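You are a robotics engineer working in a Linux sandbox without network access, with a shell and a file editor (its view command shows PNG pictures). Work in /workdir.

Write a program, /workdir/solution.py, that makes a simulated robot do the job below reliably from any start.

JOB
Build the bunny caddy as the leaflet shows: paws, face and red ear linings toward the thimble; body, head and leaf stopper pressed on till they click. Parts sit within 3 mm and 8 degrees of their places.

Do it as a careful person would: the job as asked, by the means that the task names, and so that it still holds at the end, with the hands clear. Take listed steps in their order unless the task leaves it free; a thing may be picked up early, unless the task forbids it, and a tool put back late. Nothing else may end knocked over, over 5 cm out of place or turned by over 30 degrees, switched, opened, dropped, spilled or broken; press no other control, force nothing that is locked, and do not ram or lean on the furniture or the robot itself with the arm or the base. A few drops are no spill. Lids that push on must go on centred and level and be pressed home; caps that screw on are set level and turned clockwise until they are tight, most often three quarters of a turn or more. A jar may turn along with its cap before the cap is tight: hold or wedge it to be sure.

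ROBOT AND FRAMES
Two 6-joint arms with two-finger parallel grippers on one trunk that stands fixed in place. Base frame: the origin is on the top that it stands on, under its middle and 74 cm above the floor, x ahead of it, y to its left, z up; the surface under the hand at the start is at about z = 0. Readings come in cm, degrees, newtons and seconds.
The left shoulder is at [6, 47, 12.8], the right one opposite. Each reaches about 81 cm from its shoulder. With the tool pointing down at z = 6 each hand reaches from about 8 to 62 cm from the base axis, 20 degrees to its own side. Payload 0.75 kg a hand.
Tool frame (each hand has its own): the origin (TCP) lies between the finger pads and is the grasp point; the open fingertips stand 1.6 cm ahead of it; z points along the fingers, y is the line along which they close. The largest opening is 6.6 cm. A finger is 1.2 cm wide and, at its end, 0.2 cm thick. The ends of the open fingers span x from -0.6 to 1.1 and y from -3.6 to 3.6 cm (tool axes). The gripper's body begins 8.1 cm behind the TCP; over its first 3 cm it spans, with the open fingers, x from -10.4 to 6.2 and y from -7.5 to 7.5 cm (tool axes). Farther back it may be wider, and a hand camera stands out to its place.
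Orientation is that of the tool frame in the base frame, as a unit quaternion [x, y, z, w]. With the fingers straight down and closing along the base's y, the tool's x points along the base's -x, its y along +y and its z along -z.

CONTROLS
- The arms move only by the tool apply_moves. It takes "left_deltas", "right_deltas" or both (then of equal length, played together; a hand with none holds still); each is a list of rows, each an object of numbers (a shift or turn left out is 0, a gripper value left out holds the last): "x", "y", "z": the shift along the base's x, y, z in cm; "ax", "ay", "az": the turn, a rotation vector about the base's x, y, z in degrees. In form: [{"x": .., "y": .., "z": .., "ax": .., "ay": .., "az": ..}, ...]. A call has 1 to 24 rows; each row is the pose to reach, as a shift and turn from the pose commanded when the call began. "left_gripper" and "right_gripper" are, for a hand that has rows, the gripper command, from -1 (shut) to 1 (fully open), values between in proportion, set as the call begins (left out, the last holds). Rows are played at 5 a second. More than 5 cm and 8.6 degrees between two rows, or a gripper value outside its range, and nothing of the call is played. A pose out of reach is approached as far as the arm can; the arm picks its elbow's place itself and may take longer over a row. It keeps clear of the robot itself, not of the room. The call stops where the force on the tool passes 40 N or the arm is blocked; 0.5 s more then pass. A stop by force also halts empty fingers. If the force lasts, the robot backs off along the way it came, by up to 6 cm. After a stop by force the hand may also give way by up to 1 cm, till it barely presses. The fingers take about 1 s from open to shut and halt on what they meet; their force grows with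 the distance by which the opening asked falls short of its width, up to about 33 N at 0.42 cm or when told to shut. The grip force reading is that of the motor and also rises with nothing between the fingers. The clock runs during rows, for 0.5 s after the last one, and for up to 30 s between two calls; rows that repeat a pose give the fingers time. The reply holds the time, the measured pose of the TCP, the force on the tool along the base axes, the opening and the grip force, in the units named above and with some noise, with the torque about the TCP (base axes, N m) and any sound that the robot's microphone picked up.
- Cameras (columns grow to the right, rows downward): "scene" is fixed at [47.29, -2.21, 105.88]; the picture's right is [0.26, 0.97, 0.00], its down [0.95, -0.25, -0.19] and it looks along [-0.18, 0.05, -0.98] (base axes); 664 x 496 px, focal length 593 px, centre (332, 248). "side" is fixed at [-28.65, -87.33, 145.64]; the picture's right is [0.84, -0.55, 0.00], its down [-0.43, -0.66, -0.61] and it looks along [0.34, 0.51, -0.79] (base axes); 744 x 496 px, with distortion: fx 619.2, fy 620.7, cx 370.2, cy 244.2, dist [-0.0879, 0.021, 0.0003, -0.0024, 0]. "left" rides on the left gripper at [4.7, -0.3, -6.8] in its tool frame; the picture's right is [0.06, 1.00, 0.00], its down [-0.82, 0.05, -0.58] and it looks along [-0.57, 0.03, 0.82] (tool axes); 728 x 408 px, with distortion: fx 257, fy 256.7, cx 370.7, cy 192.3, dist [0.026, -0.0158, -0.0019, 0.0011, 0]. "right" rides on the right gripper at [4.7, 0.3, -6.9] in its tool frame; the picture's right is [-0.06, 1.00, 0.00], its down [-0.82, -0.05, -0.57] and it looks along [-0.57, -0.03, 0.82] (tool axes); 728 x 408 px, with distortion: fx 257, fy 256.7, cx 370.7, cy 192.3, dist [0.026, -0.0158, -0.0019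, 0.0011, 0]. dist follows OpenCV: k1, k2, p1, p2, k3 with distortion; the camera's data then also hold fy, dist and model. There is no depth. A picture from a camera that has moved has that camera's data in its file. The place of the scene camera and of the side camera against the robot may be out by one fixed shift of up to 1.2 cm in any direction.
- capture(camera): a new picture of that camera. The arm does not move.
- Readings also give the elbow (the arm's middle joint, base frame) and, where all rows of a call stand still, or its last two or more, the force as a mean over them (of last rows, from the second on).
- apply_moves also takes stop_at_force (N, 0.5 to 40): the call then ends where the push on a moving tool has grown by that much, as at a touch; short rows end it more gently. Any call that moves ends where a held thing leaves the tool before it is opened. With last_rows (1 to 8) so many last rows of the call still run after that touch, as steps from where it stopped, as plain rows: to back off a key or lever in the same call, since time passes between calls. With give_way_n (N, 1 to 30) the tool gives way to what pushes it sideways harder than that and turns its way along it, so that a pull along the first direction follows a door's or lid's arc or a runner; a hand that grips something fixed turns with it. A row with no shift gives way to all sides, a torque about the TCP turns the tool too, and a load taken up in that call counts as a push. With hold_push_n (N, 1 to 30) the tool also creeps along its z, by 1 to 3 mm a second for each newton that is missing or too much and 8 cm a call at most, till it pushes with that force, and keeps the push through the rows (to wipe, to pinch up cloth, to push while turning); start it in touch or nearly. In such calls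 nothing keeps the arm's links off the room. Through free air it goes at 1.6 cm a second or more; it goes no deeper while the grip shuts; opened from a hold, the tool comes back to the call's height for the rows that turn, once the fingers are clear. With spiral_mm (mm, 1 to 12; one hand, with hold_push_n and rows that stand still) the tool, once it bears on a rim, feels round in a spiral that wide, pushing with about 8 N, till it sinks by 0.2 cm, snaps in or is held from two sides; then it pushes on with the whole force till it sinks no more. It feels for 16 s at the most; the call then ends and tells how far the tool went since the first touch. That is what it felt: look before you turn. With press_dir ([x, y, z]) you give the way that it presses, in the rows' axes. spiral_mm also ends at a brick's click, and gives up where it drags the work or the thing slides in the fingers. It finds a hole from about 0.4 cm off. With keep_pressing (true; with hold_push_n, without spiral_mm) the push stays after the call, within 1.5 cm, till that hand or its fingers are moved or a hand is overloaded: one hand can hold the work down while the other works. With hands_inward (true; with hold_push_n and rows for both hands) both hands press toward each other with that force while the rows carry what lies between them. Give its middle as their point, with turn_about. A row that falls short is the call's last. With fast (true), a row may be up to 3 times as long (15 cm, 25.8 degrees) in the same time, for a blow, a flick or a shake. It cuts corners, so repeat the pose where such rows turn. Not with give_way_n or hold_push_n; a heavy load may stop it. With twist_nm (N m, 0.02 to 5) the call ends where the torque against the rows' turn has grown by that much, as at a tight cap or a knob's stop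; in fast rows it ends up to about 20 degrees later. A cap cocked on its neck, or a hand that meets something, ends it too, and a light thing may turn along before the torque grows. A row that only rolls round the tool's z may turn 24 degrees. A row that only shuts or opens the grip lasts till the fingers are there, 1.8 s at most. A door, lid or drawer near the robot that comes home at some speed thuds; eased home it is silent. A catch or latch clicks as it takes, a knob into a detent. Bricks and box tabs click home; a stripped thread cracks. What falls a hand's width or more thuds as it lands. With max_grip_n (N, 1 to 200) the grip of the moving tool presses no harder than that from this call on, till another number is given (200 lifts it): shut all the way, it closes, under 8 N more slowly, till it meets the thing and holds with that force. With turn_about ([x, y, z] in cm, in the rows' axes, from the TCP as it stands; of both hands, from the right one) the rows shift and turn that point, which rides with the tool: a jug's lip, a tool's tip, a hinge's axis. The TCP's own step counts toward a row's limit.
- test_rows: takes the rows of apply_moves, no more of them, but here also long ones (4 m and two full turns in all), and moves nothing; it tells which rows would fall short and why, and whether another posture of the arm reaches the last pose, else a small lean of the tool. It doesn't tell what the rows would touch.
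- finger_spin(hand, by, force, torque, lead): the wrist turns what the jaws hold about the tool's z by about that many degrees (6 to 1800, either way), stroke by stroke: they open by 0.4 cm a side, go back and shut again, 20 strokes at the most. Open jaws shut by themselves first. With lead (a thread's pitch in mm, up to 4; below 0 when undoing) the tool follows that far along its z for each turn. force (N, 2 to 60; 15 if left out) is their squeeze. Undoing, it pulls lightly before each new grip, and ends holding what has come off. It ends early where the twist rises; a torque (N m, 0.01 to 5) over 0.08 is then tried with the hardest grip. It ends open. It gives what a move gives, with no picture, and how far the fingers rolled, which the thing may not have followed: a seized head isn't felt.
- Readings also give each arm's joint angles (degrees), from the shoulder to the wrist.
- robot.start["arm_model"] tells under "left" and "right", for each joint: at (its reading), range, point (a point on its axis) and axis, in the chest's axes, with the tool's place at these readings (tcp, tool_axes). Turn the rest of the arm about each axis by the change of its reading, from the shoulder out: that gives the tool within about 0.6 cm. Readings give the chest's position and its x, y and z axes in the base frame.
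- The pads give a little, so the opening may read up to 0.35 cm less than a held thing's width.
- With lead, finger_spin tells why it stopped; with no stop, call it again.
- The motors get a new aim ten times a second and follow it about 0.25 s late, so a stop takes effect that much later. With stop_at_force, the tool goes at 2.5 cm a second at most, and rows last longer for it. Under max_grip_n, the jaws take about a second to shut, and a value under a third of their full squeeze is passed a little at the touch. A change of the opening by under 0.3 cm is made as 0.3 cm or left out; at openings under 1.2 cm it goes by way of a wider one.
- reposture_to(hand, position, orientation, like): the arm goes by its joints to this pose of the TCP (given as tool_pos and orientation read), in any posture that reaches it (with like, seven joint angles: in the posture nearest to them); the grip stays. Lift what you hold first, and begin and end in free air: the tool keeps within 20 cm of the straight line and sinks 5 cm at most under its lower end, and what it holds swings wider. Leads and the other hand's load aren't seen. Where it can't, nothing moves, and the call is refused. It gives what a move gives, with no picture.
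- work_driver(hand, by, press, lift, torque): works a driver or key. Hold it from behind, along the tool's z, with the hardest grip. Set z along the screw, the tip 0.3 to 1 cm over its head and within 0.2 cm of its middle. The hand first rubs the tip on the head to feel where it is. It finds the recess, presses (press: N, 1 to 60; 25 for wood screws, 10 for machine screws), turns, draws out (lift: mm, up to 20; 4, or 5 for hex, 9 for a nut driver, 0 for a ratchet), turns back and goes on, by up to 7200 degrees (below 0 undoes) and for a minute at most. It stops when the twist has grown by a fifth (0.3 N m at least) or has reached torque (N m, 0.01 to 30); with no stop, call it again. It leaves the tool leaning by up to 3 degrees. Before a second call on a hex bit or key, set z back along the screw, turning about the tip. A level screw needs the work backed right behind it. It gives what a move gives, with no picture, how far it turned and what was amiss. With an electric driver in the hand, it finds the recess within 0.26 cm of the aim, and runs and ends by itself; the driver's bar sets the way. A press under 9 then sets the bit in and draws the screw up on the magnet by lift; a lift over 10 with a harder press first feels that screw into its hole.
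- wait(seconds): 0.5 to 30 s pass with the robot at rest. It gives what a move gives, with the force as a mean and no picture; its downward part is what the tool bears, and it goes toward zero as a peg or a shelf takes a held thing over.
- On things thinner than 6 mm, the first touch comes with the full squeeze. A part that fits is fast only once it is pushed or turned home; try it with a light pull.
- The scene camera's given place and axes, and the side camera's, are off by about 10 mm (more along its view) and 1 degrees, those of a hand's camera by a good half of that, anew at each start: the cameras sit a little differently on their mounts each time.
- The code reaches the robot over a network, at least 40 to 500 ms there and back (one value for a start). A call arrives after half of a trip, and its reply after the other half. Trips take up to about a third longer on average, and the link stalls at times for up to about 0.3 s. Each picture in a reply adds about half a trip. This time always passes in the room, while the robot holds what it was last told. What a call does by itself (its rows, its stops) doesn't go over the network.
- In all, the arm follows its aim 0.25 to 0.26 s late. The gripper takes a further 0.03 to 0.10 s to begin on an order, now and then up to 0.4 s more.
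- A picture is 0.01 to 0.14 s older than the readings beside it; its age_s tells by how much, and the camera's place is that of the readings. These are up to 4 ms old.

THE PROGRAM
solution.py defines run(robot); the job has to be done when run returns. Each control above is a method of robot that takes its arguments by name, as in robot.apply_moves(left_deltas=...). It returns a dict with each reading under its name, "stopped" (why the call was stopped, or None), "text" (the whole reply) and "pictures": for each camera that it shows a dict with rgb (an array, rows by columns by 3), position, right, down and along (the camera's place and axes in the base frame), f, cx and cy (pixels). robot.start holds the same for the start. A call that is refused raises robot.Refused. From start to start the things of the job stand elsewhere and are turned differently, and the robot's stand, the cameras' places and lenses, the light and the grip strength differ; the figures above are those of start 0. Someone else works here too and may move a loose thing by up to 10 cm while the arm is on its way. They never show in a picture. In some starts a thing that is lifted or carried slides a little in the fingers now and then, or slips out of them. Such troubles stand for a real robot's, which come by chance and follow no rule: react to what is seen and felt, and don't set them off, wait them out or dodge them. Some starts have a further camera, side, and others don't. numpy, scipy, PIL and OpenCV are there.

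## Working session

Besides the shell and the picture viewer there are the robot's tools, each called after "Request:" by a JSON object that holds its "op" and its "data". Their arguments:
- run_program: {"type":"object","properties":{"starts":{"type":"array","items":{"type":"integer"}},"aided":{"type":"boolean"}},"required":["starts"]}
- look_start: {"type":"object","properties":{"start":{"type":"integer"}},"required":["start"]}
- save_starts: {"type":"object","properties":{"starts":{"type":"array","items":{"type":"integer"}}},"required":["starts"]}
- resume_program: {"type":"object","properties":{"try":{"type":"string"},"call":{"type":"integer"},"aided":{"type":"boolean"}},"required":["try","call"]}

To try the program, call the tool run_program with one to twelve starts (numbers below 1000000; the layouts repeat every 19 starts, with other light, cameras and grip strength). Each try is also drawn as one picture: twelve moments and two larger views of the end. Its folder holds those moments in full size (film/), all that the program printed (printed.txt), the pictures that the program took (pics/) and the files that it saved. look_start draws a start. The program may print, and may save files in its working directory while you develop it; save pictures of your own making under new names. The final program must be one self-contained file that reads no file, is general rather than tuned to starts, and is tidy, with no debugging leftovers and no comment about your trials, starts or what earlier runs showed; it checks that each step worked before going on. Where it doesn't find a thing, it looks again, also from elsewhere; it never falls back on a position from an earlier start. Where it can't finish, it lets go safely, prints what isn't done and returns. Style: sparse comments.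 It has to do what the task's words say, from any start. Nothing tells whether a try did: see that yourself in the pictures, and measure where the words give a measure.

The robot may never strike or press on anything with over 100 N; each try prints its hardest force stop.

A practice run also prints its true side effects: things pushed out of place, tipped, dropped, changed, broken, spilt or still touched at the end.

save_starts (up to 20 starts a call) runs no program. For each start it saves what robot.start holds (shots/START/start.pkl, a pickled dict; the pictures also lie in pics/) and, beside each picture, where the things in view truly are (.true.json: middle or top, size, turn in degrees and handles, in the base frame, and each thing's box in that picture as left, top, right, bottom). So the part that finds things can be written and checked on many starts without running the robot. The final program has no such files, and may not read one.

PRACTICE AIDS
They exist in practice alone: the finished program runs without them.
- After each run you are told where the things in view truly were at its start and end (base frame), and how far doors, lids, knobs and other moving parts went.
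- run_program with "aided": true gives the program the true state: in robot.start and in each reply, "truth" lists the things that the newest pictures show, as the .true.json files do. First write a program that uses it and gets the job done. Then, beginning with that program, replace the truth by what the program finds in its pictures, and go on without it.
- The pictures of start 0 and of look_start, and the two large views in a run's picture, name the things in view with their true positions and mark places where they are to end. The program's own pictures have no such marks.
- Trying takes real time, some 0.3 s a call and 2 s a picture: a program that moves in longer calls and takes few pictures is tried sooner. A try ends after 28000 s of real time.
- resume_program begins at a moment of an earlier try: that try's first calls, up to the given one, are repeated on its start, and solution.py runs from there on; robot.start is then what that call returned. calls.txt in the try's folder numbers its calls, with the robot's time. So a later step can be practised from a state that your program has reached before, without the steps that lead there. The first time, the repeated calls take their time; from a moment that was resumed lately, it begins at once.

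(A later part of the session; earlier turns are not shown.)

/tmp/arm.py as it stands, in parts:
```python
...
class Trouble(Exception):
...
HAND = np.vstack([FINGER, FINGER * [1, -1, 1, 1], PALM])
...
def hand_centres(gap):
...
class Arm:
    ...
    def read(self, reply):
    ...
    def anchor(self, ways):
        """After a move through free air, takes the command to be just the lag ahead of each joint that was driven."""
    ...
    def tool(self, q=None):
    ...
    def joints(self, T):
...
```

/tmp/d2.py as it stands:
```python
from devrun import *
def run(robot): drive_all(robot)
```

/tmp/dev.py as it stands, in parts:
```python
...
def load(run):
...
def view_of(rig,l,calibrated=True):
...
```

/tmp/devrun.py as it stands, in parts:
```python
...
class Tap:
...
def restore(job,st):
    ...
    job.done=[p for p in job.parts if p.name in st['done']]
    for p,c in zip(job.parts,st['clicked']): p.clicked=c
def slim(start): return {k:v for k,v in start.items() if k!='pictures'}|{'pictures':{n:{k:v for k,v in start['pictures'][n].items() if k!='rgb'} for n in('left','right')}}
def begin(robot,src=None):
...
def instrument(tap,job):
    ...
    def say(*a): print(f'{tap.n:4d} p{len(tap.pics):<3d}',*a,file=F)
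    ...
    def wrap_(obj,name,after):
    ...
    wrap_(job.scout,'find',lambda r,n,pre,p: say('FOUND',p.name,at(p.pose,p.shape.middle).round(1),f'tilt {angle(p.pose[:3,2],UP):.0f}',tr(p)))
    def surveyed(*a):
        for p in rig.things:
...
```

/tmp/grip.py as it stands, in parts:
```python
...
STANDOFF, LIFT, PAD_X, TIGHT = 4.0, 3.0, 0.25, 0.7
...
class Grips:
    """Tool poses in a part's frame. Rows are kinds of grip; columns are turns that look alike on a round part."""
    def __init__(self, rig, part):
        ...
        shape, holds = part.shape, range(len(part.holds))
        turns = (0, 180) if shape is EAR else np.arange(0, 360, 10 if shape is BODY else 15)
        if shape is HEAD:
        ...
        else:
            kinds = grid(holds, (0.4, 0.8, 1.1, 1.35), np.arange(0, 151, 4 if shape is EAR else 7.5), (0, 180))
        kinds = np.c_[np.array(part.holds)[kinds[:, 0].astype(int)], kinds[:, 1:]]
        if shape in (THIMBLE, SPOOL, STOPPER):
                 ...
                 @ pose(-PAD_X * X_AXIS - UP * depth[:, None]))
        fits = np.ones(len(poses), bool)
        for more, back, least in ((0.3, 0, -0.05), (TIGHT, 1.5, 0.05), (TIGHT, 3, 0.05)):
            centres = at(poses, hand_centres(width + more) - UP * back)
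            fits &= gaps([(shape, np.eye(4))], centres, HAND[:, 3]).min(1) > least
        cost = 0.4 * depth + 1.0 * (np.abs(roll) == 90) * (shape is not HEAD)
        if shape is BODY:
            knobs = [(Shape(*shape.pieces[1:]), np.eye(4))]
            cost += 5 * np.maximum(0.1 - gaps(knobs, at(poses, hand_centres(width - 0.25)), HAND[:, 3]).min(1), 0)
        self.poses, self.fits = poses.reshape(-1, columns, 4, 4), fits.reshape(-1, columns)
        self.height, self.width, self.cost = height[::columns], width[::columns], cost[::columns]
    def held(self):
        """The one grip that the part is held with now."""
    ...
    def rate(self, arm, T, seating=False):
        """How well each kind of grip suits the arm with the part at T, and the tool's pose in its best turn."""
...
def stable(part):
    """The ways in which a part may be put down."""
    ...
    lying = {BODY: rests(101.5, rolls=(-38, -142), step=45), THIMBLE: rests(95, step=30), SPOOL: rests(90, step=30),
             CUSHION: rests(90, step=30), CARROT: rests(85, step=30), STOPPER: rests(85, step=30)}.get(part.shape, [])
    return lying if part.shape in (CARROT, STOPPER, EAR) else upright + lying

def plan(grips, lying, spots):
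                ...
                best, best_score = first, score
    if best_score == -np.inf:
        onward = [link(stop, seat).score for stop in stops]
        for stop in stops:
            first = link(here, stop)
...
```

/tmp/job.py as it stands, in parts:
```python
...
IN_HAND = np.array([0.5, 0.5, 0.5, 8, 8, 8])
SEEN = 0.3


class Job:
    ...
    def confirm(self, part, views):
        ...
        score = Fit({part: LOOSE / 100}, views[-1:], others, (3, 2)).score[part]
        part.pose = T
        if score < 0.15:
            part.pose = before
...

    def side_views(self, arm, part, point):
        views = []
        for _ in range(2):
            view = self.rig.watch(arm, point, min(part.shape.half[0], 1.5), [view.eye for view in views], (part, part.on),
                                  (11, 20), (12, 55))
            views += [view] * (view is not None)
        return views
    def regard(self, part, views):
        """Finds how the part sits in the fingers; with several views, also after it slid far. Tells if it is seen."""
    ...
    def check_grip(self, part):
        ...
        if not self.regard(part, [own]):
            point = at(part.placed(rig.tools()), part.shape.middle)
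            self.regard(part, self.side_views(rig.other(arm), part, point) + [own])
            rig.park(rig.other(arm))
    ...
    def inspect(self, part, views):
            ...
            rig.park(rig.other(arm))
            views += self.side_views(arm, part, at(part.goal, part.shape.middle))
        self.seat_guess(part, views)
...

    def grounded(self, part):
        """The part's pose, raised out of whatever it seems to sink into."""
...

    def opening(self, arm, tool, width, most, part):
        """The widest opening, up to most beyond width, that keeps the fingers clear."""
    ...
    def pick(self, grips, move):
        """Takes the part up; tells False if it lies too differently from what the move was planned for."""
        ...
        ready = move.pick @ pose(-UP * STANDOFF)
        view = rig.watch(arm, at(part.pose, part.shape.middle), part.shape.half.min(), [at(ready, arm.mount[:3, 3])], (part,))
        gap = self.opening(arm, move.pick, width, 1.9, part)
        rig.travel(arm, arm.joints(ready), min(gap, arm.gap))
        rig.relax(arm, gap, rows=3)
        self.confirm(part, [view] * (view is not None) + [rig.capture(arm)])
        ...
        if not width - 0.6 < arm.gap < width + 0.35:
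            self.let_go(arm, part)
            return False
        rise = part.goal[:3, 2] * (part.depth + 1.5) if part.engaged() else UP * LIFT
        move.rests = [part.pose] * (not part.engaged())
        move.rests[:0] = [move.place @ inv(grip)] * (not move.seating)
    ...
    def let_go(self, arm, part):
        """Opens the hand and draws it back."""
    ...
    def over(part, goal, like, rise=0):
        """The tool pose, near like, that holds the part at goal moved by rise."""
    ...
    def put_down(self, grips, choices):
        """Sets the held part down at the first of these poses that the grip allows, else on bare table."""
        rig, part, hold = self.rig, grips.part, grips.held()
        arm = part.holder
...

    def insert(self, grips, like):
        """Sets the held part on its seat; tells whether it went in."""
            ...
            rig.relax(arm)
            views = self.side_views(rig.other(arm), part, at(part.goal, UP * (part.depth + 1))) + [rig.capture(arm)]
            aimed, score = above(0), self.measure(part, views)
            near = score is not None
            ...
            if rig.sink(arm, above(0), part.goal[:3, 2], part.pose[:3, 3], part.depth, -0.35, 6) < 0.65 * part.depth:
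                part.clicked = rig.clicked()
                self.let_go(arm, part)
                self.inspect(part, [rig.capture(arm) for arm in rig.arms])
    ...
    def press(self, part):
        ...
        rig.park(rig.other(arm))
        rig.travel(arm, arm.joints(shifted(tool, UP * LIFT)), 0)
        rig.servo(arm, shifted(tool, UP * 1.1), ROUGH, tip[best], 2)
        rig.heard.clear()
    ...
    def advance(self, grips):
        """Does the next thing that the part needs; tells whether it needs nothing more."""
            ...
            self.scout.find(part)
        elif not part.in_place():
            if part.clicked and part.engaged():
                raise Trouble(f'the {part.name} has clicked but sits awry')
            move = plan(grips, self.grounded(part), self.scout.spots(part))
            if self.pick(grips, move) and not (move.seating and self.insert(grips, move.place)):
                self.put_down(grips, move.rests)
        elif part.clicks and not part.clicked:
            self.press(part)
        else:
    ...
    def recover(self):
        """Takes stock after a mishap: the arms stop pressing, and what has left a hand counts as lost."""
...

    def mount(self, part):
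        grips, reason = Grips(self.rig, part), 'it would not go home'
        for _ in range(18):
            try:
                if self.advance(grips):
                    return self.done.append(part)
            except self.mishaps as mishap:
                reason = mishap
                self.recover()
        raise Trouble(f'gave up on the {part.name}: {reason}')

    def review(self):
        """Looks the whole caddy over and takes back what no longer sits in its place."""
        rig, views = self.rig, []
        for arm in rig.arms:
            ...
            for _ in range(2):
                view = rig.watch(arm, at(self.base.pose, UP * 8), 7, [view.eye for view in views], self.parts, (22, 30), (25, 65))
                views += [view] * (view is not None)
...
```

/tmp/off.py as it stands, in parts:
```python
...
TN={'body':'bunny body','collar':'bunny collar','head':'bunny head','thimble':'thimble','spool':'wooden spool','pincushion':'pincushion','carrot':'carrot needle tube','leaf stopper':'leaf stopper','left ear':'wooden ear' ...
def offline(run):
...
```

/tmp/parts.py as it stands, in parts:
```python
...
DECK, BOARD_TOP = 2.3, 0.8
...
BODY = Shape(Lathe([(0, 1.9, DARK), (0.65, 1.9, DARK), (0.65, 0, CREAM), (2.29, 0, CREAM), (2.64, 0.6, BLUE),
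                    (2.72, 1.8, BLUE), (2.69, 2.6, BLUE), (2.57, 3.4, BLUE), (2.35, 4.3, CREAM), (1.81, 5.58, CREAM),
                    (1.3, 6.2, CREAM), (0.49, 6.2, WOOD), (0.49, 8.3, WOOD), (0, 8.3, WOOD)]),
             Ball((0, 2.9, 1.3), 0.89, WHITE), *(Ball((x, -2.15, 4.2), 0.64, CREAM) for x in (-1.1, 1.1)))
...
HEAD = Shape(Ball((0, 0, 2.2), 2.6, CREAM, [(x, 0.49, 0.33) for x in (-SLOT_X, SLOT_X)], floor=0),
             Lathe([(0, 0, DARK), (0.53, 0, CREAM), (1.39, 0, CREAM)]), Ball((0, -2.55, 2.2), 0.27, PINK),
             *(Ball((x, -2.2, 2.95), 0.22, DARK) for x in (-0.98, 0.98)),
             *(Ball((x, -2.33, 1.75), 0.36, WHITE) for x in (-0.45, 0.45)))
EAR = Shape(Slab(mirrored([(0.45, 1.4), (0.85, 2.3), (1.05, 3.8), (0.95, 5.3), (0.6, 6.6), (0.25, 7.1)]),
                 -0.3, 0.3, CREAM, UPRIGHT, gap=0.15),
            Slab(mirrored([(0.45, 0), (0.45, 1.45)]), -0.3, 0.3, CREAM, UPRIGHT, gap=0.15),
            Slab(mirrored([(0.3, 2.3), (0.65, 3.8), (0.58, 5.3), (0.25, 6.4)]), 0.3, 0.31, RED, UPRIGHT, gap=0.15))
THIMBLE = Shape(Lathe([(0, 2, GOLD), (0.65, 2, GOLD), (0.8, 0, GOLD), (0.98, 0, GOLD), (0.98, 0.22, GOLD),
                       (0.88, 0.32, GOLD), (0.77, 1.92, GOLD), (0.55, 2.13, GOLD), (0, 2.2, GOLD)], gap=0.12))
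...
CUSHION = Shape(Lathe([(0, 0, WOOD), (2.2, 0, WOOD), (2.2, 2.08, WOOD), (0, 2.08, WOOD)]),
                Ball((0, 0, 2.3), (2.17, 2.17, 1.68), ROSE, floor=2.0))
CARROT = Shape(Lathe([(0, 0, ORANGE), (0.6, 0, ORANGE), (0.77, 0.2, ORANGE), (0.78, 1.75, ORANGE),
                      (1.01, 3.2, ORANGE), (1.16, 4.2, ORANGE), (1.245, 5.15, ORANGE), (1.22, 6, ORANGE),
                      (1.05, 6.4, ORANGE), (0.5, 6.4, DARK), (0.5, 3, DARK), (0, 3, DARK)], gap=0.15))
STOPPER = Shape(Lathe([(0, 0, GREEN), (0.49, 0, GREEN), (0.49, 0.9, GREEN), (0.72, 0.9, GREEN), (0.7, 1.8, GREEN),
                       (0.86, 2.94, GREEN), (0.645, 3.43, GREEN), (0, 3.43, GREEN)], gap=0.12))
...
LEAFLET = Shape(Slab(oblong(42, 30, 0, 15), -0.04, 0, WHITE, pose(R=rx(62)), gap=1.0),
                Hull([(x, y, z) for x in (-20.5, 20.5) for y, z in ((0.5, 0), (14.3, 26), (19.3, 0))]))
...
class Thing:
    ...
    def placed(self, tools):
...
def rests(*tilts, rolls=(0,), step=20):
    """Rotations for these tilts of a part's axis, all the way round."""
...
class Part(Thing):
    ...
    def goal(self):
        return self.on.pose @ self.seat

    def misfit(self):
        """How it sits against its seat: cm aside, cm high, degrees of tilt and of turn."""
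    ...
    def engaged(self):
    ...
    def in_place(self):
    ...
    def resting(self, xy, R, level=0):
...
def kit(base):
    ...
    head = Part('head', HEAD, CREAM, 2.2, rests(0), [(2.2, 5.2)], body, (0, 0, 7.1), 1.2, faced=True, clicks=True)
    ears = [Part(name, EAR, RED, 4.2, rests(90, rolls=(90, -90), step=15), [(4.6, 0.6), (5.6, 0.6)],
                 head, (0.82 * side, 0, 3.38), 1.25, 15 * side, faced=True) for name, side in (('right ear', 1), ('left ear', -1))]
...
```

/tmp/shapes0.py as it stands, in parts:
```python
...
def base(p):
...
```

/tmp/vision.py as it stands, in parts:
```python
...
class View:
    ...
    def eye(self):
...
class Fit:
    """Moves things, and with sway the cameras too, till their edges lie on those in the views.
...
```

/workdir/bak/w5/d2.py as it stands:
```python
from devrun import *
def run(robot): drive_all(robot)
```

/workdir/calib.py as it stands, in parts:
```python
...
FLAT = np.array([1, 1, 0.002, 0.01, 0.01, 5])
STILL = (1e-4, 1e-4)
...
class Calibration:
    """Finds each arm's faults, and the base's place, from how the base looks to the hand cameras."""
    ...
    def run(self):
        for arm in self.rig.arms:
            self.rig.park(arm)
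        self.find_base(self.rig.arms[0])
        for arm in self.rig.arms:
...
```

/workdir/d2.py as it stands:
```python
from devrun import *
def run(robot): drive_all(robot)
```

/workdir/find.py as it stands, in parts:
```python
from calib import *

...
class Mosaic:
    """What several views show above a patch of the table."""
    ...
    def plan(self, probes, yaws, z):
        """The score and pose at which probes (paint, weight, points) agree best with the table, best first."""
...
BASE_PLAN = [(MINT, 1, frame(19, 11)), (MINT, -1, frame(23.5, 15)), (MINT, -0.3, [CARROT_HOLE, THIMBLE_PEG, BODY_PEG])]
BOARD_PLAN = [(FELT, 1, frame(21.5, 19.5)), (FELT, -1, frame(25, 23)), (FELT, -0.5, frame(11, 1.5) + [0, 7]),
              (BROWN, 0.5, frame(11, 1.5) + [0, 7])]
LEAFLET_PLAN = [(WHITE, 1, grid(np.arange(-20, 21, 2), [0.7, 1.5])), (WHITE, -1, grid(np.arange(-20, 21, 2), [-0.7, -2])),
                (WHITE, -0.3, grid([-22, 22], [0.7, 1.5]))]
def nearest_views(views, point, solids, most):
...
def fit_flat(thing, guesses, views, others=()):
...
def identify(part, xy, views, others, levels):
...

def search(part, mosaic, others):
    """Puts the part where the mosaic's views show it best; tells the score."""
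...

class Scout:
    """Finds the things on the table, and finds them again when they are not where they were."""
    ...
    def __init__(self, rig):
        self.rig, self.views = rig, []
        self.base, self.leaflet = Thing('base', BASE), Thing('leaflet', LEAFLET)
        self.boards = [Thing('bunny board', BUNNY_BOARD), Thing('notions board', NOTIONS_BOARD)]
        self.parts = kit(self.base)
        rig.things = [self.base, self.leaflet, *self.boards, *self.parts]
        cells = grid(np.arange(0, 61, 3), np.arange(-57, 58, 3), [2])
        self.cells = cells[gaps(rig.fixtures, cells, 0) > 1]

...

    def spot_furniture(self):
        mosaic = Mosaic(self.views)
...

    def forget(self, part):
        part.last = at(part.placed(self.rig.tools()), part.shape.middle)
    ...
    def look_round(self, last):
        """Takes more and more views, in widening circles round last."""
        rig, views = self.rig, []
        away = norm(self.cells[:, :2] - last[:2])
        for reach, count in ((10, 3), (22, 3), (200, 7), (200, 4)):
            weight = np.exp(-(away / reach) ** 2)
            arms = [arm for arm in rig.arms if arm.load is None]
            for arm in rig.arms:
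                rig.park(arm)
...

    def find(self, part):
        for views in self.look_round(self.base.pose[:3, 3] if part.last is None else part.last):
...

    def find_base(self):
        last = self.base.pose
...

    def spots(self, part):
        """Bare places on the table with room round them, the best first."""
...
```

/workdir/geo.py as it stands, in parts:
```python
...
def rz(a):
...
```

```bash
cd /workdir && python - <<'E'
s=open('find.py').read()
a=s.index('def search(part'); b=s.index('class Scout:')
s=s[:a]+'''def search(part, mosaic, others, places):
    """Puts the part where the mosaic's views show it best, trying the poses places first; tells the score."""
    solids = [(thing.shape, thing.pose) for thing in others]
    ground = [(t.shape, t.pose) for t in others if not isinstance(t, Part) and t.shape is not LEAFLET]
    found = [(0, None)]
    for place in places:
        part.pose = place
        score = settle_pose(part, nearest_views(mosaic.views, at(place, part.shape.middle), solids, 4), others)
        if norm(part.pose[:3, 3] - place[:3, 3]) < 1.2:
            found.append((score + 0.2, part.pose))
    for xy in candidates(part, mosaic):
        if max(score for score, _ in found) > 0.7:
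            break
        if any(isinstance(t, Part) and t.shape.distance(at(inv(t.pose), np.c_[[xy] * 3, (1.5, 3, 5)])).min() < -0.2
               for t in others):
            continue
        levels = np.unique([round(height_at(ground, xy + d), 1) for d in grid(*[(-1.5, 0, 1.5)] * 2)])
        score = identify(part, xy, mosaic.views, others, levels[levels < 2.6] if levels[0] < 2.6 else [DECK])
        if score and -0.6 < at(part.pose, part.shape.cloud)[:, 2].min() < 3.2:
            found.append((score, part.pose))
    score, part.pose = max(found, key=lambda pair: pair[0])
    return score


'''+s[b:]
a=s.index('    def spot_furniture(self):'); b=s.index('    def forget(self')
s=s[:a]+'''    def spot_leaflet(self, views):
        if fit_flat(self.leaflet, Mosaic(views).plan(LEAFLET_PLAN, np.arange(-110, -69, 2), 0)[:2], views) < 0.3:
            self.leaflet.pose = None

    def spot_boards(self, views):
        """Finds the boards that are unknown or have moved; the parts on them move along."""
        known = {}
        for board in self.boards:
            known[board] = board.pose
            if board.pose is not None:
                fit = Fit({board: FLAT / 10}, views[-8:], self.others(board), (4, 3, 2), STILL)
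                board.pose = None if fit.count[board] > 60 and fit.score[board] < 0.3 else known[board]
        lost = [board for board in self.boards if board.pose is None]
        guesses = Mosaic(views).plan(BOARD_PLAN, np.arange(0, 360, 4), BOARD_TOP)[:3] if lost else []
        fits = [(fit_flat(board, [T], views, self.others(*lost)), board, board.pose) for board in lost for T in guesses]
        for board in lost:
            board.pose = None
        for score, board, T in sorted(fits, key=lambda fit: -fit[0]):
            if score > 0.4 and board.pose is None and all(
                    other.pose is None or norm(other.pose[:3, 3] - T[:3, 3]) > 18 for other in self.boards):
                board.pose = T
        for board in lost:
            if known[board] is not None:
                board.pose = known[board] if board.pose is None else board.pose
                for part in self.parts:
                    if part.pose is not None and not part.holder and (
                            np.abs(at(inv(known[board]) @ part.pose, part.shape.middle)[:2]) < board.shape.half[:2]).all():
                        part.pose = board.pose @ inv(known[board]) @ part.pose

    def usual_places(self, part):
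        """Where the part may stand half hidden: on its seat once it has been handled, or an ear in the rack."""
        places, rack = [], self.boards[0].pose
        if part.last is not None and part.on.pose is not None:
            places.append(part.goal)
        if part.shape is EAR and rack is not None:
            places += [rack @ pose([x, 7, BOARD_TOP]) for x in (-3.5, 3.5)]
        twins = [other.pose[:3, 3] for other in self.others(part) if other.shape is part.shape]
        return [T for T in places if all(norm(T[:3, 3] - twin) > 1.2 for twin in twins)]

    def spot_parts(self, parts, views):
        mosaic = Mosaic(views, [(t.shape, t.pose) for t in self.others() if t is self.leaflet])
        for part in sorted(parts, key=lambda part: (part.shape in (HEAD, THIMBLE)) + 2 * (part.shape is EAR)):
            if search(part, mosaic, self.others(part), self.usual_places(part)) < 0.45:
                part.pose = None

    def survey(self):
        rig = self.rig
        rig.unknown = [self.CLUTTER, self.BEYOND]
        self.base.pose, views = Calibration(rig).run()
        for count in (7, 3, 3, 3):
            for arm in rig.arms:
                self.sweep(arm, views, np.ones(len(self.cells)), count)
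            if self.leaflet.pose is None:
                self.spot_leaflet(views)
            self.spot_boards(views)
            self.spot_parts([part for part in self.parts if part.pose is None], views)
            if all(thing.pose is not None for thing in rig.things):
                break
        rig.unknown = [self.BEYOND] * (self.leaflet.pose is None)

'''+s[b:]
s=s.replace("        self.rig, self.views = rig, []\n        self.base, self.leaflet","        self.rig = rig\n        self.base, self.leaflet")
a=s.index('    def find(self, part):'); b=s.index('    def find_base(self):')
s=s[:a]+'''    def close_views(self, part):
        """Two close views of where the part is thought to be, by the nearer arm that can take them."""
        rig, views = self.rig, []
        for arm in sorted(rig.arms, key=lambda arm: -arm.chain.side * part.pose[1, 3]):
            for _ in range(2 - len(views)):
                rig.park(rig.other(arm))
                view = rig.watch(arm, at(part.pose, part.shape.probes), [view.eye for view in views], (part,), (13, 24), (35, 88))
                views += [view] * (view is not None)
        return views

    def find(self, part):
        for views in self.look_round(self.base.pose[:3, 3] if part.last is None else part.last):
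            self.spot_boards(views)
            for _ in range(2):
                self.spot_parts([part], views)
                if part.pose is None:
                    break
                close = self.close_views(part)
                if settle_pose(part, close, self.others(part)) > 0.3:
                    return
                views += close
                part.pose = None
        raise Trouble(f'the {part.name} was not found')

'''+s[b:]
open('find.py','w').write(s)

s=open('job.py').read()
s=s.replace('''    def side_views(self, arm, part, point):
        views = []
        for _ in range(2):
            view = self.rig.watch(arm, point, min(part.shape.half[0], 1.5), [view.eye for view in views], (part, part.on),
                                  (11, 20), (12, 55))
''','''    def side_views(self, arm, part, probes):
        views = []
        for _ in range(2):
            view = self.rig.watch(arm, probes, [view.eye for view in views], (part, part.on), (11, 20), (12, 55))
''')
s=s.replace('''            point = at(part.placed(rig.tools()), part.shape.middle)
            self.regard(part, self.side_views(rig.other(arm), part, point) + [own])''','''            probes = at(part.placed(rig.tools()), part.shape.probes)
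            self.regard(part, self.side_views(rig.other(arm), part, probes) + [own])''')
s=s.replace("views += self.side_views(arm, part, at(part.goal, part.shape.middle))","views += self.side_views(arm, part, at(part.goal, part.shape.probes))")
s=s.replace('''        view = rig.watch(arm, at(part.pose, part.shape.middle), part.shape.half.min(), [at(ready, arm.mount[:3, 3])], (part,))
        gap = self.opening(arm, move.pick, width, 1.9, part)
        rig.travel(arm, arm.joints(ready), min(gap, arm.gap))
''','''        view = rig.watch(arm, at(part.pose, part.shape.probes), [at(ready, arm.mount[:3, 3])], (part,))
        gap = self.opening(arm, move.pick, width, 1.9, part)
        rig.narrow(arm, min(gap, arm.gap))
        rig.travel(arm, arm.joints(ready))
''')
s=s.replace('''            views = self.side_views(rig.other(arm), part, at(part.goal, UP * (part.depth + 1))) + [rig.capture(arm)]
''','''            probes = np.vstack([at(part.placed(rig.tools()), part.shape.probes), at(part.goal, MOUTH + UP * part.depth)])
            views = self.side_views(rig.other(arm), part, probes) + [rig.capture(arm)]
''')
s=s.replace("SEEN = 0.3\n","SEEN = 0.3\nMOUTH = grid((-1.2, 1.2), (-1.2, 1.2), (-1, 0, 0.6))\n")
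s=s.replace("        rig.travel(arm, arm.joints(shifted(tool, UP * LIFT)), 0)\n","        rig.narrow(arm, 0)\n        rig.travel(arm, arm.joints(shifted(tool, UP * LIFT)))\n")
s=s.replace("rig.watch(arm, at(self.base.pose, UP * 8), 7, [view.eye for view in views], self.parts, (22, 30), (25, 65))","rig.watch(arm, probes, [view.eye for view in views], self.parts, (20, 30), (25, 65))")
s=s.replace('''        rig, views = self.rig, []
        for arm in rig.arms:
            rig.park(rig.other(arm))
            for _ in range(2):
                view = rig.watch(arm, probes''','''        rig, views = self.rig, []
        probes = np.vstack([at(part.goal, part.shape.probes[:2]) for part in self.parts])
        for arm in rig.arms:
            rig.park(rig.other(arm))
            for _ in range(2):
                view = rig.watch(arm, probes''')
a=s.index('    def mount(self'); b=s.index('    def review(self')
s=s[:a]+'''    def mount(self, part):
        grips, reasons = Grips(self.rig, part), ['it would not go home']
        for _ in range(30):
            try:
                if self.advance(grips):
                    return self.done.append(part)
            except self.mishaps as mishap:
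                reasons.append(str(mishap))
                self.recover()
                if reasons.count(reasons[-1]) > (1 if 'not found' in reasons[-1] else 4):
                    break
        raise Trouble(f'gave up on the {part.name}: {reasons[-1]}')

'''+s[b:]
s=s.replace('''            move = plan(grips, self.grounded(part), self.scout.spots(part))
''','''            move = plan(grips, self.grounded(part), self.scout.spots(part))
            if move is None:
                self.scout.forget(part)
                raise Trouble(f'no grip was found for the {part.name}')
''')
open('job.py','w').write(s)
s=open('grip.py').read()
s=s.replace('''    if best_score == -np.inf:
        raise Trouble(f'no grip found for the {part.name}')
    return best''','''    return best if best_score > -np.inf else None''')
open('grip.py','w').write(s)
E
cat > t19.py <<'E'
from off import *
import find
old=find.search
def spy(part,*a):
    t0=time.time(); r=old(part,*a); out.append((part,r,time.time()-t0)); return r
find.search=spy
for run in sys.argv[1:]:
    job,d=offline(run); rig=job.rig; sc=job.scout; out=[]
    L=[l for l in d['log'] if l['tag']==''][1:]; views=[view_of(rig,dict(l)) for l in L]
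    sc.base.pose=pickle.load(open(f'runs/{run}/ck.pkl','rb'))['ck']['survey']['things']['base'][0]
    tr={}
    for l in L:
        for t in l['truth']: tr.setdefault(t['name'],{})[tuple(t.get('centre',()))]=t
    sc.spot_leaflet(views); sc.spot_boards(views); sc.spot_parts(sc.parts,views)
    s=''
    for p,r,t in out:
        s+=f' {p.name[:7]} {r:.2f}'
        if p.pose is not None:
            c=at(p.pose,p.shape.middle); T=min(tr[TN[p.name]].values(),key=lambda t:norm(t['centre']-c))
            if norm(c-T['centre'])>1.6 or abs(angle(p.pose[:3,2],UP)-T['tilt'])>15: s+=f'(WRONG {c} {angle(p.pose[:3,2],UP):.0f} {T["centre"]} {T["tilt"]})'
    print(run,len(views),[x.pose is not None for x in (sc.leaflet,*sc.boards)].count(False),s,f'{sum(t for _,_,t in out):.0f}s')
E
OMP_NUM_THREADS=1 python t19.py 017_start{0,2,3,4,5,6}
```

```text
017_start0 30 0  body 0.76 collar 0.54 spool 0.60 pincush 0.58 carrot 0.60 leaf st 0.78 head 0.36 thimble 0.47 right e 0.74 left ea 0.71 14s
017_start2 27 0  body 0.63 collar 0.54 spool 0.59 pincush 0.69 carrot 0.80 leaf st 0.49 head 0.77 thimble 0.63 right e 0.59 left ea 0.58 35s
017_start3 31 0  body 0.70 collar 0.43 spool 0.62 pincush 0.69 carrot 0.82 leaf st 0.42 head 0.69 thimble 0.47 right e 0.67 left ea 0.65 26s
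017_start4 28 0  body 0.74 collar 0.50 spool 0.62 pincush 0.76 carrot 0.77 leaf st 0.52 head 0.82 thimble 0.50 right e 0.65 left ea 0.52 15s
017_start5 27 0  body 0.72 collar 0.59 spool 0.65 pincush 0.76 carrot 0.56 leaf st 0.64 head 0.82 thimble 0.56 right e 0.71 left ea 0.62 19s
017_start6 27 0  body 0.71 collar 0.49 spool 0.62 pincush 0.78 carrot 0.83 leaf st 0.73 head 0.57 thimble 0.60 right e 0.58 left ea 0.54 16s
```

```bash
cd /workdir && cat > t20.py <<'E'
# best false score: search again with the true part counted among the others
from off import *
import find
for run in sys.argv[1:]:
    job,d=offline(run); rig=job.rig; sc=job.scout
    L=[l for l in d['log'] if l['tag']==''][1:]; views=[view_of(rig,dict(l)) for l in L]
    sc.base.pose=pickle.load(open(f'runs/{run}/ck.pkl','rb'))['ck']['survey']['things']['base'][0]
    sc.spot_leaflet(views); sc.spot_boards(views)
    mo=Mosaic(views,[(sc.leaflet.shape,sc.leaflet.pose)])
    for p in sorted(sc.parts,key=lambda part:(part.shape in (HEAD, THIMBLE))+2*(part.shape is EAR)): search(p,mo,sc.others(p),sc.usual_places(p))
    s=''
    for p in sc.parts:
        if p.name=='left ear': continue
        g=copy(p); r=search(g,mo,sc.others(),[]); s+=f' {p.name[:7]} {r:.2f}'+(f'{at(g.pose,g.shape.middle).round()}' if r>.25 else '')
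    print(run,s,flush=True)
E
(OMP_NUM_THREADS=1 python t20.py 017_start{0,2,3} & OMP_NUM_THREADS=1 python t20.py 017_start{4,5,6}; wait)
```

```text
017_start0  body 0.20 collar 0.10 head 0.18 right e 0.25 thimble 0.16 spool 0.07 pincush 0.18 carrot 0.07 leaf st 0.79[ 48. -11.   1.]
017_start4  body 0.08 collar 0.12 head 0.15 right e 0.33[54. -1.  0.] thimble 0.16 spool 0.10 pincush 0.15 carrot 0.11 leaf st 0.05
017_start5  body 0.22 collar 0.06 head 0.36[ 63. -19.   2.] right e 0.18 thimble 0.13 spool 0.08 pincush 0.12 carrot 0.08 leaf st 0.05
017_start2  body 0.09 collar 0.11 head 0.31[ 1. -6.  2.] right e 0.31[ 44. -48.   1.] thimble 0.19 spool 0.63[ 34. -43.   2.] pincush 0.21 carrot 0.10 leaf st 0.28[27. -5.  1.]
017_start6  body 0.14 collar 0.08 head 0.13 right e 0.31[53. -8.  0.] thimble 0.18 spool 0.09 pincush 0.21 carrot 0.11 leaf st 0.72[ 19. -32.   1.]
017_start3  body 0.21 collar 0.07 head 0.27[ -2. -38.   2.] right e 0.19 thimble 0.22 spool 0.14 pincush 0.16 carrot 0.14 leaf st 0.06
```

```bash
cd /workdir && python - <<'E'
s=open('find.py').read()
a=s.index('    def spot_parts(self'); b=s.index('    def spots(self')
s=s[:a]+'''    def close_views(self, part):
        """Two close views of where the part is thought to be, by the nearer arm that can take them."""
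        rig, views = self.rig, []
        for arm in sorted(rig.arms, key=lambda arm: -arm.chain.side * part.pose[1, 3]):
            for _ in range(2 - len(views)):
                rig.park(rig.other(arm))
                view = rig.watch(arm, at(part.pose, part.shape.probes), [view.eye for view in views], (part,), (13, 26), (35, 88))
                views += [view] * (view is not None)
        return views

    def spot_parts(self, parts, views, sure):
        """Finds these parts in the views; a find that scores under sure is looked at closely before it is believed."""
        screens = [(t.shape, t.pose) for t in self.others() if t is self.leaflet]
        mosaic = Mosaic(views[:], screens)
        for part in sorted(parts, key=lambda part: (part.shape in (HEAD, THIMBLE)) + 2 * (part.shape is EAR)):
            for _ in range(2):
                score = search(part, mosaic, self.others(part), self.usual_places(part))
                if score > sure + 0.1 * (part.shape in (HEAD, EAR)):
                    break
                close = self.close_views(part) if score > 0.25 else []
                if close and settle_pose(part, close, self.others(part)) > 0.36:
                    break
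                part.pose = None
                if not close:
                    break
                views += close
                mosaic = Mosaic(views[:], screens)

    @contextmanager
    def wary(self):
        """Keeps the hands above anything that may stand where it isn't known to."""
        rig = self.rig
        for arm in rig.arms:
            rig.park(arm)
        rig.unknown = [self.CLUTTER] + [self.BEYOND] * (self.leaflet.pose is None)
        try:
            yield
        finally:
            rig.unknown = [self.BEYOND] * (self.leaflet.pose is None)

    def survey(self):
        with self.wary():
            self.base.pose, views = Calibration(self.rig).run()
            for count in (7, 3, 3, 3):
                for arm in self.rig.arms:
                    self.sweep(arm, views, np.ones(len(self.cells)), count)
                if self.leaflet.pose is None:
                    self.spot_leaflet(views)
                self.spot_boards(views)
                self.spot_parts([part for part in self.parts if part.pose is None], views, 0.42)
                if all(thing.pose is not None for thing in self.rig.things):
                    return

    def forget(self, part):
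        part.last = at(part.placed(self.rig.tools()), part.shape.middle)
        if part.holder:
            part.holder.load = None
        part.pose = part.holder = None

    def look_round(self, last):
        """Takes more and more views, in widening circles round last."""
        views, away = [], norm(self.cells[:, :2] - last[:2])
        for reach, count in ((10, 3), (22, 3), (200, 7), (200, 4)):
            weight = np.exp(-(away / reach) ** 2)
            arms = [arm for arm in self.rig.arms if arm.load is None]
            for arm in sorted(arms, key=lambda arm: -arm.chain.side * (weight @ self.cells[:, 1]))[:1 + (reach > 10)]:
                self.sweep(arm, views, weight, count)
            yield views

    def find(self, part):
        with self.wary():
            for views in self.look_round(self.base.pose[:3, 3] if part.last is None else part.last):
                self.spot_boards(views)
                self.spot_parts([part], views, 1)
                if part.pose is not None:
                    return
        raise Trouble(f'the {part.name} was not found')

    def find_base(self):
        last = self.base.pose
        with self.wary():
            for views in self.look_round(last[:3, 3]):
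                found = Mosaic(views).plan(BASE_PLAN, np.arange(0, 180, 4), DECK)[:1]
                if fit_flat(self.base, [T @ pose(R=rz(a)) for T in found for a in (0, 180)], views) > 0.4:
                    return
                self.base.pose = last
        raise Trouble('the caddy base was not found')

'''+s[b:]
s=s.replace("from calib import *","from calib import *",1)
s=s.replace("        rig.things = [self.base, self.leaflet, *self.boards, *self.parts]\n","        rig.things = [self.base, self.leaflet, *self.boards, *self.parts]\n        rig.unknown = [self.CLUTTER, self.BEYOND]\n")
open('find.py','w').write(s)
s=open('calib.py').read()
s=s.replace('''        for arm in self.rig.arms:
            self.rig.park(arm)
        self.find_base''','''        self.find_base''')
open('calib.py','w').write(s)
s=open('devrun.py').read()
s=s.replace("    for p,c in zip(job.parts,st['clicked']): p.clicked=c","    for p,c in zip(job.parts,st['clicked']): p.clicked=c\n    job.rig.unknown=[]")
s=s.replace("    def surveyed(*a):","""    import find
    G=globals() if 'search' in globals() and not hasattr(find,'Scout') else None
    wrap_(job.scout,'close_views',lambda r,n,pre,p: say('  close look',p.name,at(p.pose,p.shape.middle).round(1),len(r)))
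    def surveyed(*a):""").replace("""    import find
    G=globals() if 'search' in globals() and not hasattr(find,'Scout') else None
""","")
open('devrun.py','w').write(s)
E
head -14 geo.py; cat b
```

```text
from copy import copy
from functools import cached_property
from itertools import chain

import cv2
import numpy as np
from scipy.ndimage import gaussian_filter, maximum_filter
from scipy.spatial import ConvexHull
from scipy.spatial.transform import Rotation

X_AXIS, Y_AXIS, UP = np.eye(3)


# ---------------------------------------------------------------- poses
./build.sh geo.py kin.py parts.py vision.py arm.py rig.py calib.py find.py grip.py job.py "$@"
```

```bash
cd /workdir && python - <<'E'
s=open('geo.py').read()
s=s.replace("from copy import copy\n","from contextlib import contextmanager\nfrom copy import copy\n")
open('geo.py','w').write(s)

s=open('parts.py').read()
s=s.replace('''        return self.on.pose @ self.seat

''','''        """Its pose when seated; the head makes up for half of what the body is turned."""
        turned = azimuth((inv(self.on.goal) @ self.on.pose)[:3, 0]) if self.shape is HEAD else 0
        return self.on.pose @ self.seat @ pose(R=rz(-turned / 2))

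''')
s=s.replace("[(4.6, 0.6), (5.6, 0.6)],","[(4.6, 0.6), (5.6, 0.6), (3.9, 2.1)],")
open('parts.py','w').write(s)

s=open('grip.py').read()
s=s.replace('''        turns = (0, 180) if shape is EAR else np.arange(0, 360, 10 if shape is BODY else 15)''','''        turns = np.arange(0, 360, {EAR: 90, BODY: 10}.get(shape, 15))''')
s=s.replace('''        else:
            kinds = grid(holds, (0.4, 0.8, 1.1, 1.35), np.arange(0, 151, 4 if shape is EAR else 7.5), (0, 180))''','''        elif shape is EAR:
            kinds = grid(holds, (0.4, 0.8, 1.1, 1.35, 1.5, 1.65, 1.8), np.arange(0, 101, 4), (0, 180))
        else:
            kinds = grid(holds, (0.4, 0.8, 1.1, 1.35), np.arange(0, 151, 7.5), (0, 180))''')
s=s.replace('''        fits = np.ones(len(poses), bool)
        for more, back, least in ((0.3, 0, -0.05), (TIGHT, 1.5, 0.05), (TIGHT, 3, 0.05)):
            centres = at(poses, hand_centres(width + more) - UP * back)
            fits &= gaps([(shape, np.eye(4))], centres, HAND[:, 3]).min(1) > least
        cost = 0.4 * depth + 1.0 * (np.abs(roll) == 90) * (shape is not HEAD)
        if shape is BODY:
            knobs = [(Shape(*shape.pieces[1:]), np.eye(4))]
            cost += 5 * np.maximum(0.1 - gaps(knobs, at(poses, hand_centres(width - 0.25)), HAND[:, 3]).min(1), 0)
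''','''
        def room(solid, more, back=0):
            return gaps([(solid, np.eye(4))], at(poses, hand_centres(width + more) - UP * back), HAND[:, 3]).min(1)

        snug = room(shape, 0.3)
        fits = (snug > -0.05) & (snug < 0.4) & (room(shape, TIGHT, 1.5) > 0.05) & (room(shape, TIGHT, 3) > 0.05)
        cost = 0.4 * depth + 1.0 * (np.abs(roll) == 90) * (shape is not HEAD) + 1.5 * (width > 1) * (shape is EAR)
        if shape is BODY:
            cost += 5 * np.maximum(0.1 - room(Shape(*shape.pieces[1:]), -0.25), 0)
''')
s=s.replace("    return lying if part.shape in (CARROT, STOPPER, EAR) else upright + lying","    return lying if part.shape in (CARROT, STOPPER) else upright + lying")
s=s.replace('''             CUSHION: rests(90, step=30), CARROT''','''             EAR: rests(90, rolls=(90, -90), step=45), CUSHION: rests(90, step=30), CARROT''')
open('grip.py','w').write(s)

s=open('job.py').read()
s=s.replace('''        part.pose = T
        if score < 0.15:''','''        part.pose = T
        if score < 0.15 or self.afloat(part) > 0.8:''')
a=s.index('    def grounded(self'); b=s.index('    def opening(self')
s=s[:a]+'''    def afloat(self, part):
        """How far the part seems to be above what it rests on; below zero, how deep in it."""
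        points = at(part.pose, part.shape.cloud)
        return min(points[:, 2].min(), gaps(self.rig.solids((part,)), points, 0).min())

    def socketed(self, part):
        return part.engaged() or (self.afloat(part) < -0.4 and angle(part.pose[:3, 2], UP) < 25)

    def grounded(self, part):
        """The part's pose, raised out of whatever it seems to sink into."""
        return part.pose if self.socketed(part) else shifted(part.pose, UP * np.clip(-self.afloat(part), 0, 0.4))

'''+s[b:]
s=s.replace('''            self.let_go(arm, part)
            return False
        rise =''','''            self.let_go(arm, part)
            self.scout.forget(part)
            raise Trouble(f'the fingers did not close on the {part.name}')
        rise =''')
s=s.replace("move.rests = [part.pose] * (not part.engaged())","move.rests = [part.pose] * (not self.socketed(part))")
a=s.index('        rig, part, hold = self.rig, grips.part, grips.held()'); b=s.index('    def insert(self')
s=s[:a]+'''        rig, part, arm = self.rig, grips.part, grips.part.holder
        as_held = [rz(a) @ part.placed(rig.tools())[:3, :3] for a in range(0, 360, 45)]
        anywhere = (part.resting(xy, R) for turns in (stable(part), as_held) for xy in self.scout.spots(part) for R in turns)
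        blocked = []
        for rest in chain(choices, anywhere):
            (score,), (like,) = grips.held().rate(arm, rest)
            if score == -np.inf or any(norm(rest[:3, 3] - place) < 6 for place in blocked):
                continue
            rig.park(rig.other(arm))
            rig.travel(arm, arm.joints(self.over(part, rest, like, UP * LIFT)))
            self.check_grip(part)
            rig.servo(arm, self.over(part, rest, like, UP * 1.9), ROUGH, rounds=1)
            if rig.sink(arm, self.over(part, rest, like), UP, np.zeros(3), 0.2, -0.35, 4) < 0.7:
                return self.let_go(arm, part)
            blocked.append(rest[:3, 3])
            arm.anchor(rig.slide(arm, shifted(arm.tool(), UP * LIFT)))
        raise Trouble(f'there is no place to put the {part.name} down')

'''+s[b:]
s=s.replace('''        elif not part.in_place():
            if part.clicked and part.engaged():
                raise Trouble(f'the {part.name} has clicked but sits awry')
''','''        elif part.clicked and part.engaged():
            return True
        elif not part.in_place():
''')
s=s.replace("        elif part.clicks and not part.clicked:\n","        elif part.clicks:\n")
s=s.replace("part.clicked = rig.clicked()\n                self.let_go","part.clicked = part.clicks and rig.clicked()\n                self.let_go")
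open('job.py','w').write(s)
E
cat > t4.py <<'E'
# plans for every part from the survey checkpoint of runs
from off import *
for run in sys.argv[1:]:
    job,d=offline(run); restore(job,pickle.load(open(f'runs/{run}/ck.pkl','rb'))['ck']['survey']); sc=job.scout; s=''
    for a in job.rig.arms: a.q=a.home
    for p in job.parts:
        if p.pose is not None:
            t0=time.time(); g=Grips(job.rig,p); m=plan(g,job.grounded(p),sc.spots(p))
            s+=f' | {p.name[:7]} '+('NONE' if m is None else f'{m.arm.name[0]}{"" if m.seating else " REST"} {m.score:.1f} {angle(m.pick[:3,2],-UP):.0f}/{angle(m.place[:3,2],-UP):.0f}')+(f' {time.time()-t0:.0f}s' if time.time()-t0>3 else '')
        p.pose=p.goal
    print(run[4:],s,flush=True)
E
OMP_NUM_THREADS=1 python t4.py 017_start{0,2,3,4,5,6}
```

```text
start0  | body l REST -4.1 58/45 11s | collar l -2.4 7/8 | right e l -1.2 40/25 | left ea l -0.4 0/15 | thimble r -1.1 15/15 | spool r -2.9 22/68 | pincush r -1.4 15/15 | carrot r -3.7 26/60 | leaf st r -2.8 23/60
start2  | body l -4.2 47/38 3s | collar l -2.1 7/8 | head l -0.4 12/12 | right e l -0.9 36/21 | left ea l -0.4 4/11 | thimble r -1.3 22/23 | spool r -0.5 15/15 | pincush r -2.3 30/30 | carrot r -0.3 0/0 | leaf st NONE 4s
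start3  | body l -3.1 55/52 | collar l -0.7 0/0 | head l -0.4 12/12 | right e r -0.5 4/19 | left ea r -1.8 44/29 | thimble r -1.1 15/15 | spool r -1.6 45/45 | pincush r -2.2 30/30 | carrot r -0.4 8/7
start4  | body r REST -4.7 58/45 11s | collar l -2.0 0/0 | head l -0.3 0/0 | right e l -0.7 32/17 | left ea l -0.4 8/7 | thimble r -1.1 15/15 | spool r -0.5 15/15 | pincush l -1.4 15/15 | carrot r -0.3 0/0 | leaf st r -2.6 32/52
start5  | body l REST -2.9 51/52 11s | collar l -1.8 0/0 | head l -0.4 12/12 | right e l -0.8 36/21 | left ea l -0.4 8/7 | thimble r -1.2 23/23 | spool r -0.8 1/15 | pincush r -1.6 9/23 | carrot r -0.4 7/8 | leaf st r -4.2 33/83
start6  | body l REST -3.6 49/52 12s | collar l -1.6 0/0 | head l -0.4 12/12 | right e l -0.8 36/21 | left ea l -0.4 8/7 | thimble l -1.1 22/22 | spool r -0.5 15/15 | pincush l -1.4 15/15 | carrot r -0.3 0/0 | leaf st r -2.6 33/52
```

```bash
cd /workdir && ./b devrun.py d2.py && python -c "import solution" && cat > sm.sh <<'E'
# sm.sh NNN : notable lines of each try
for d in runs/$1_start*; do echo "== ${d#runs/} $(tail -1 $d/dev.txt | cut -c1-60)"; grep -E "TROUBLE|FAILED|FOUND|SURVEY|STOPPED|CRASH|MOVED|LOST|REST|put_down| False (left|right)|close look|False\) (True|False)|regard . False" $d/dev.txt | grep -v "advance TROUBLE the .* is not where\|pick TROUBLE\|find TROUBLE\|confirm TROUBLE xx" | cut -c1-${2:-150} | awk '{k=$0; sub(/^ *[0-9]+ p[0-9]+ */,"",k); if(seen[k]++<2) print}' | head -${3:-25}; done
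E
chmod +x sm.sh; df -h /workdir | tail -1; du -sh runs
```

```text
/dev/vda        252G  4.1G   78G   5% /
2.6G	runs
```

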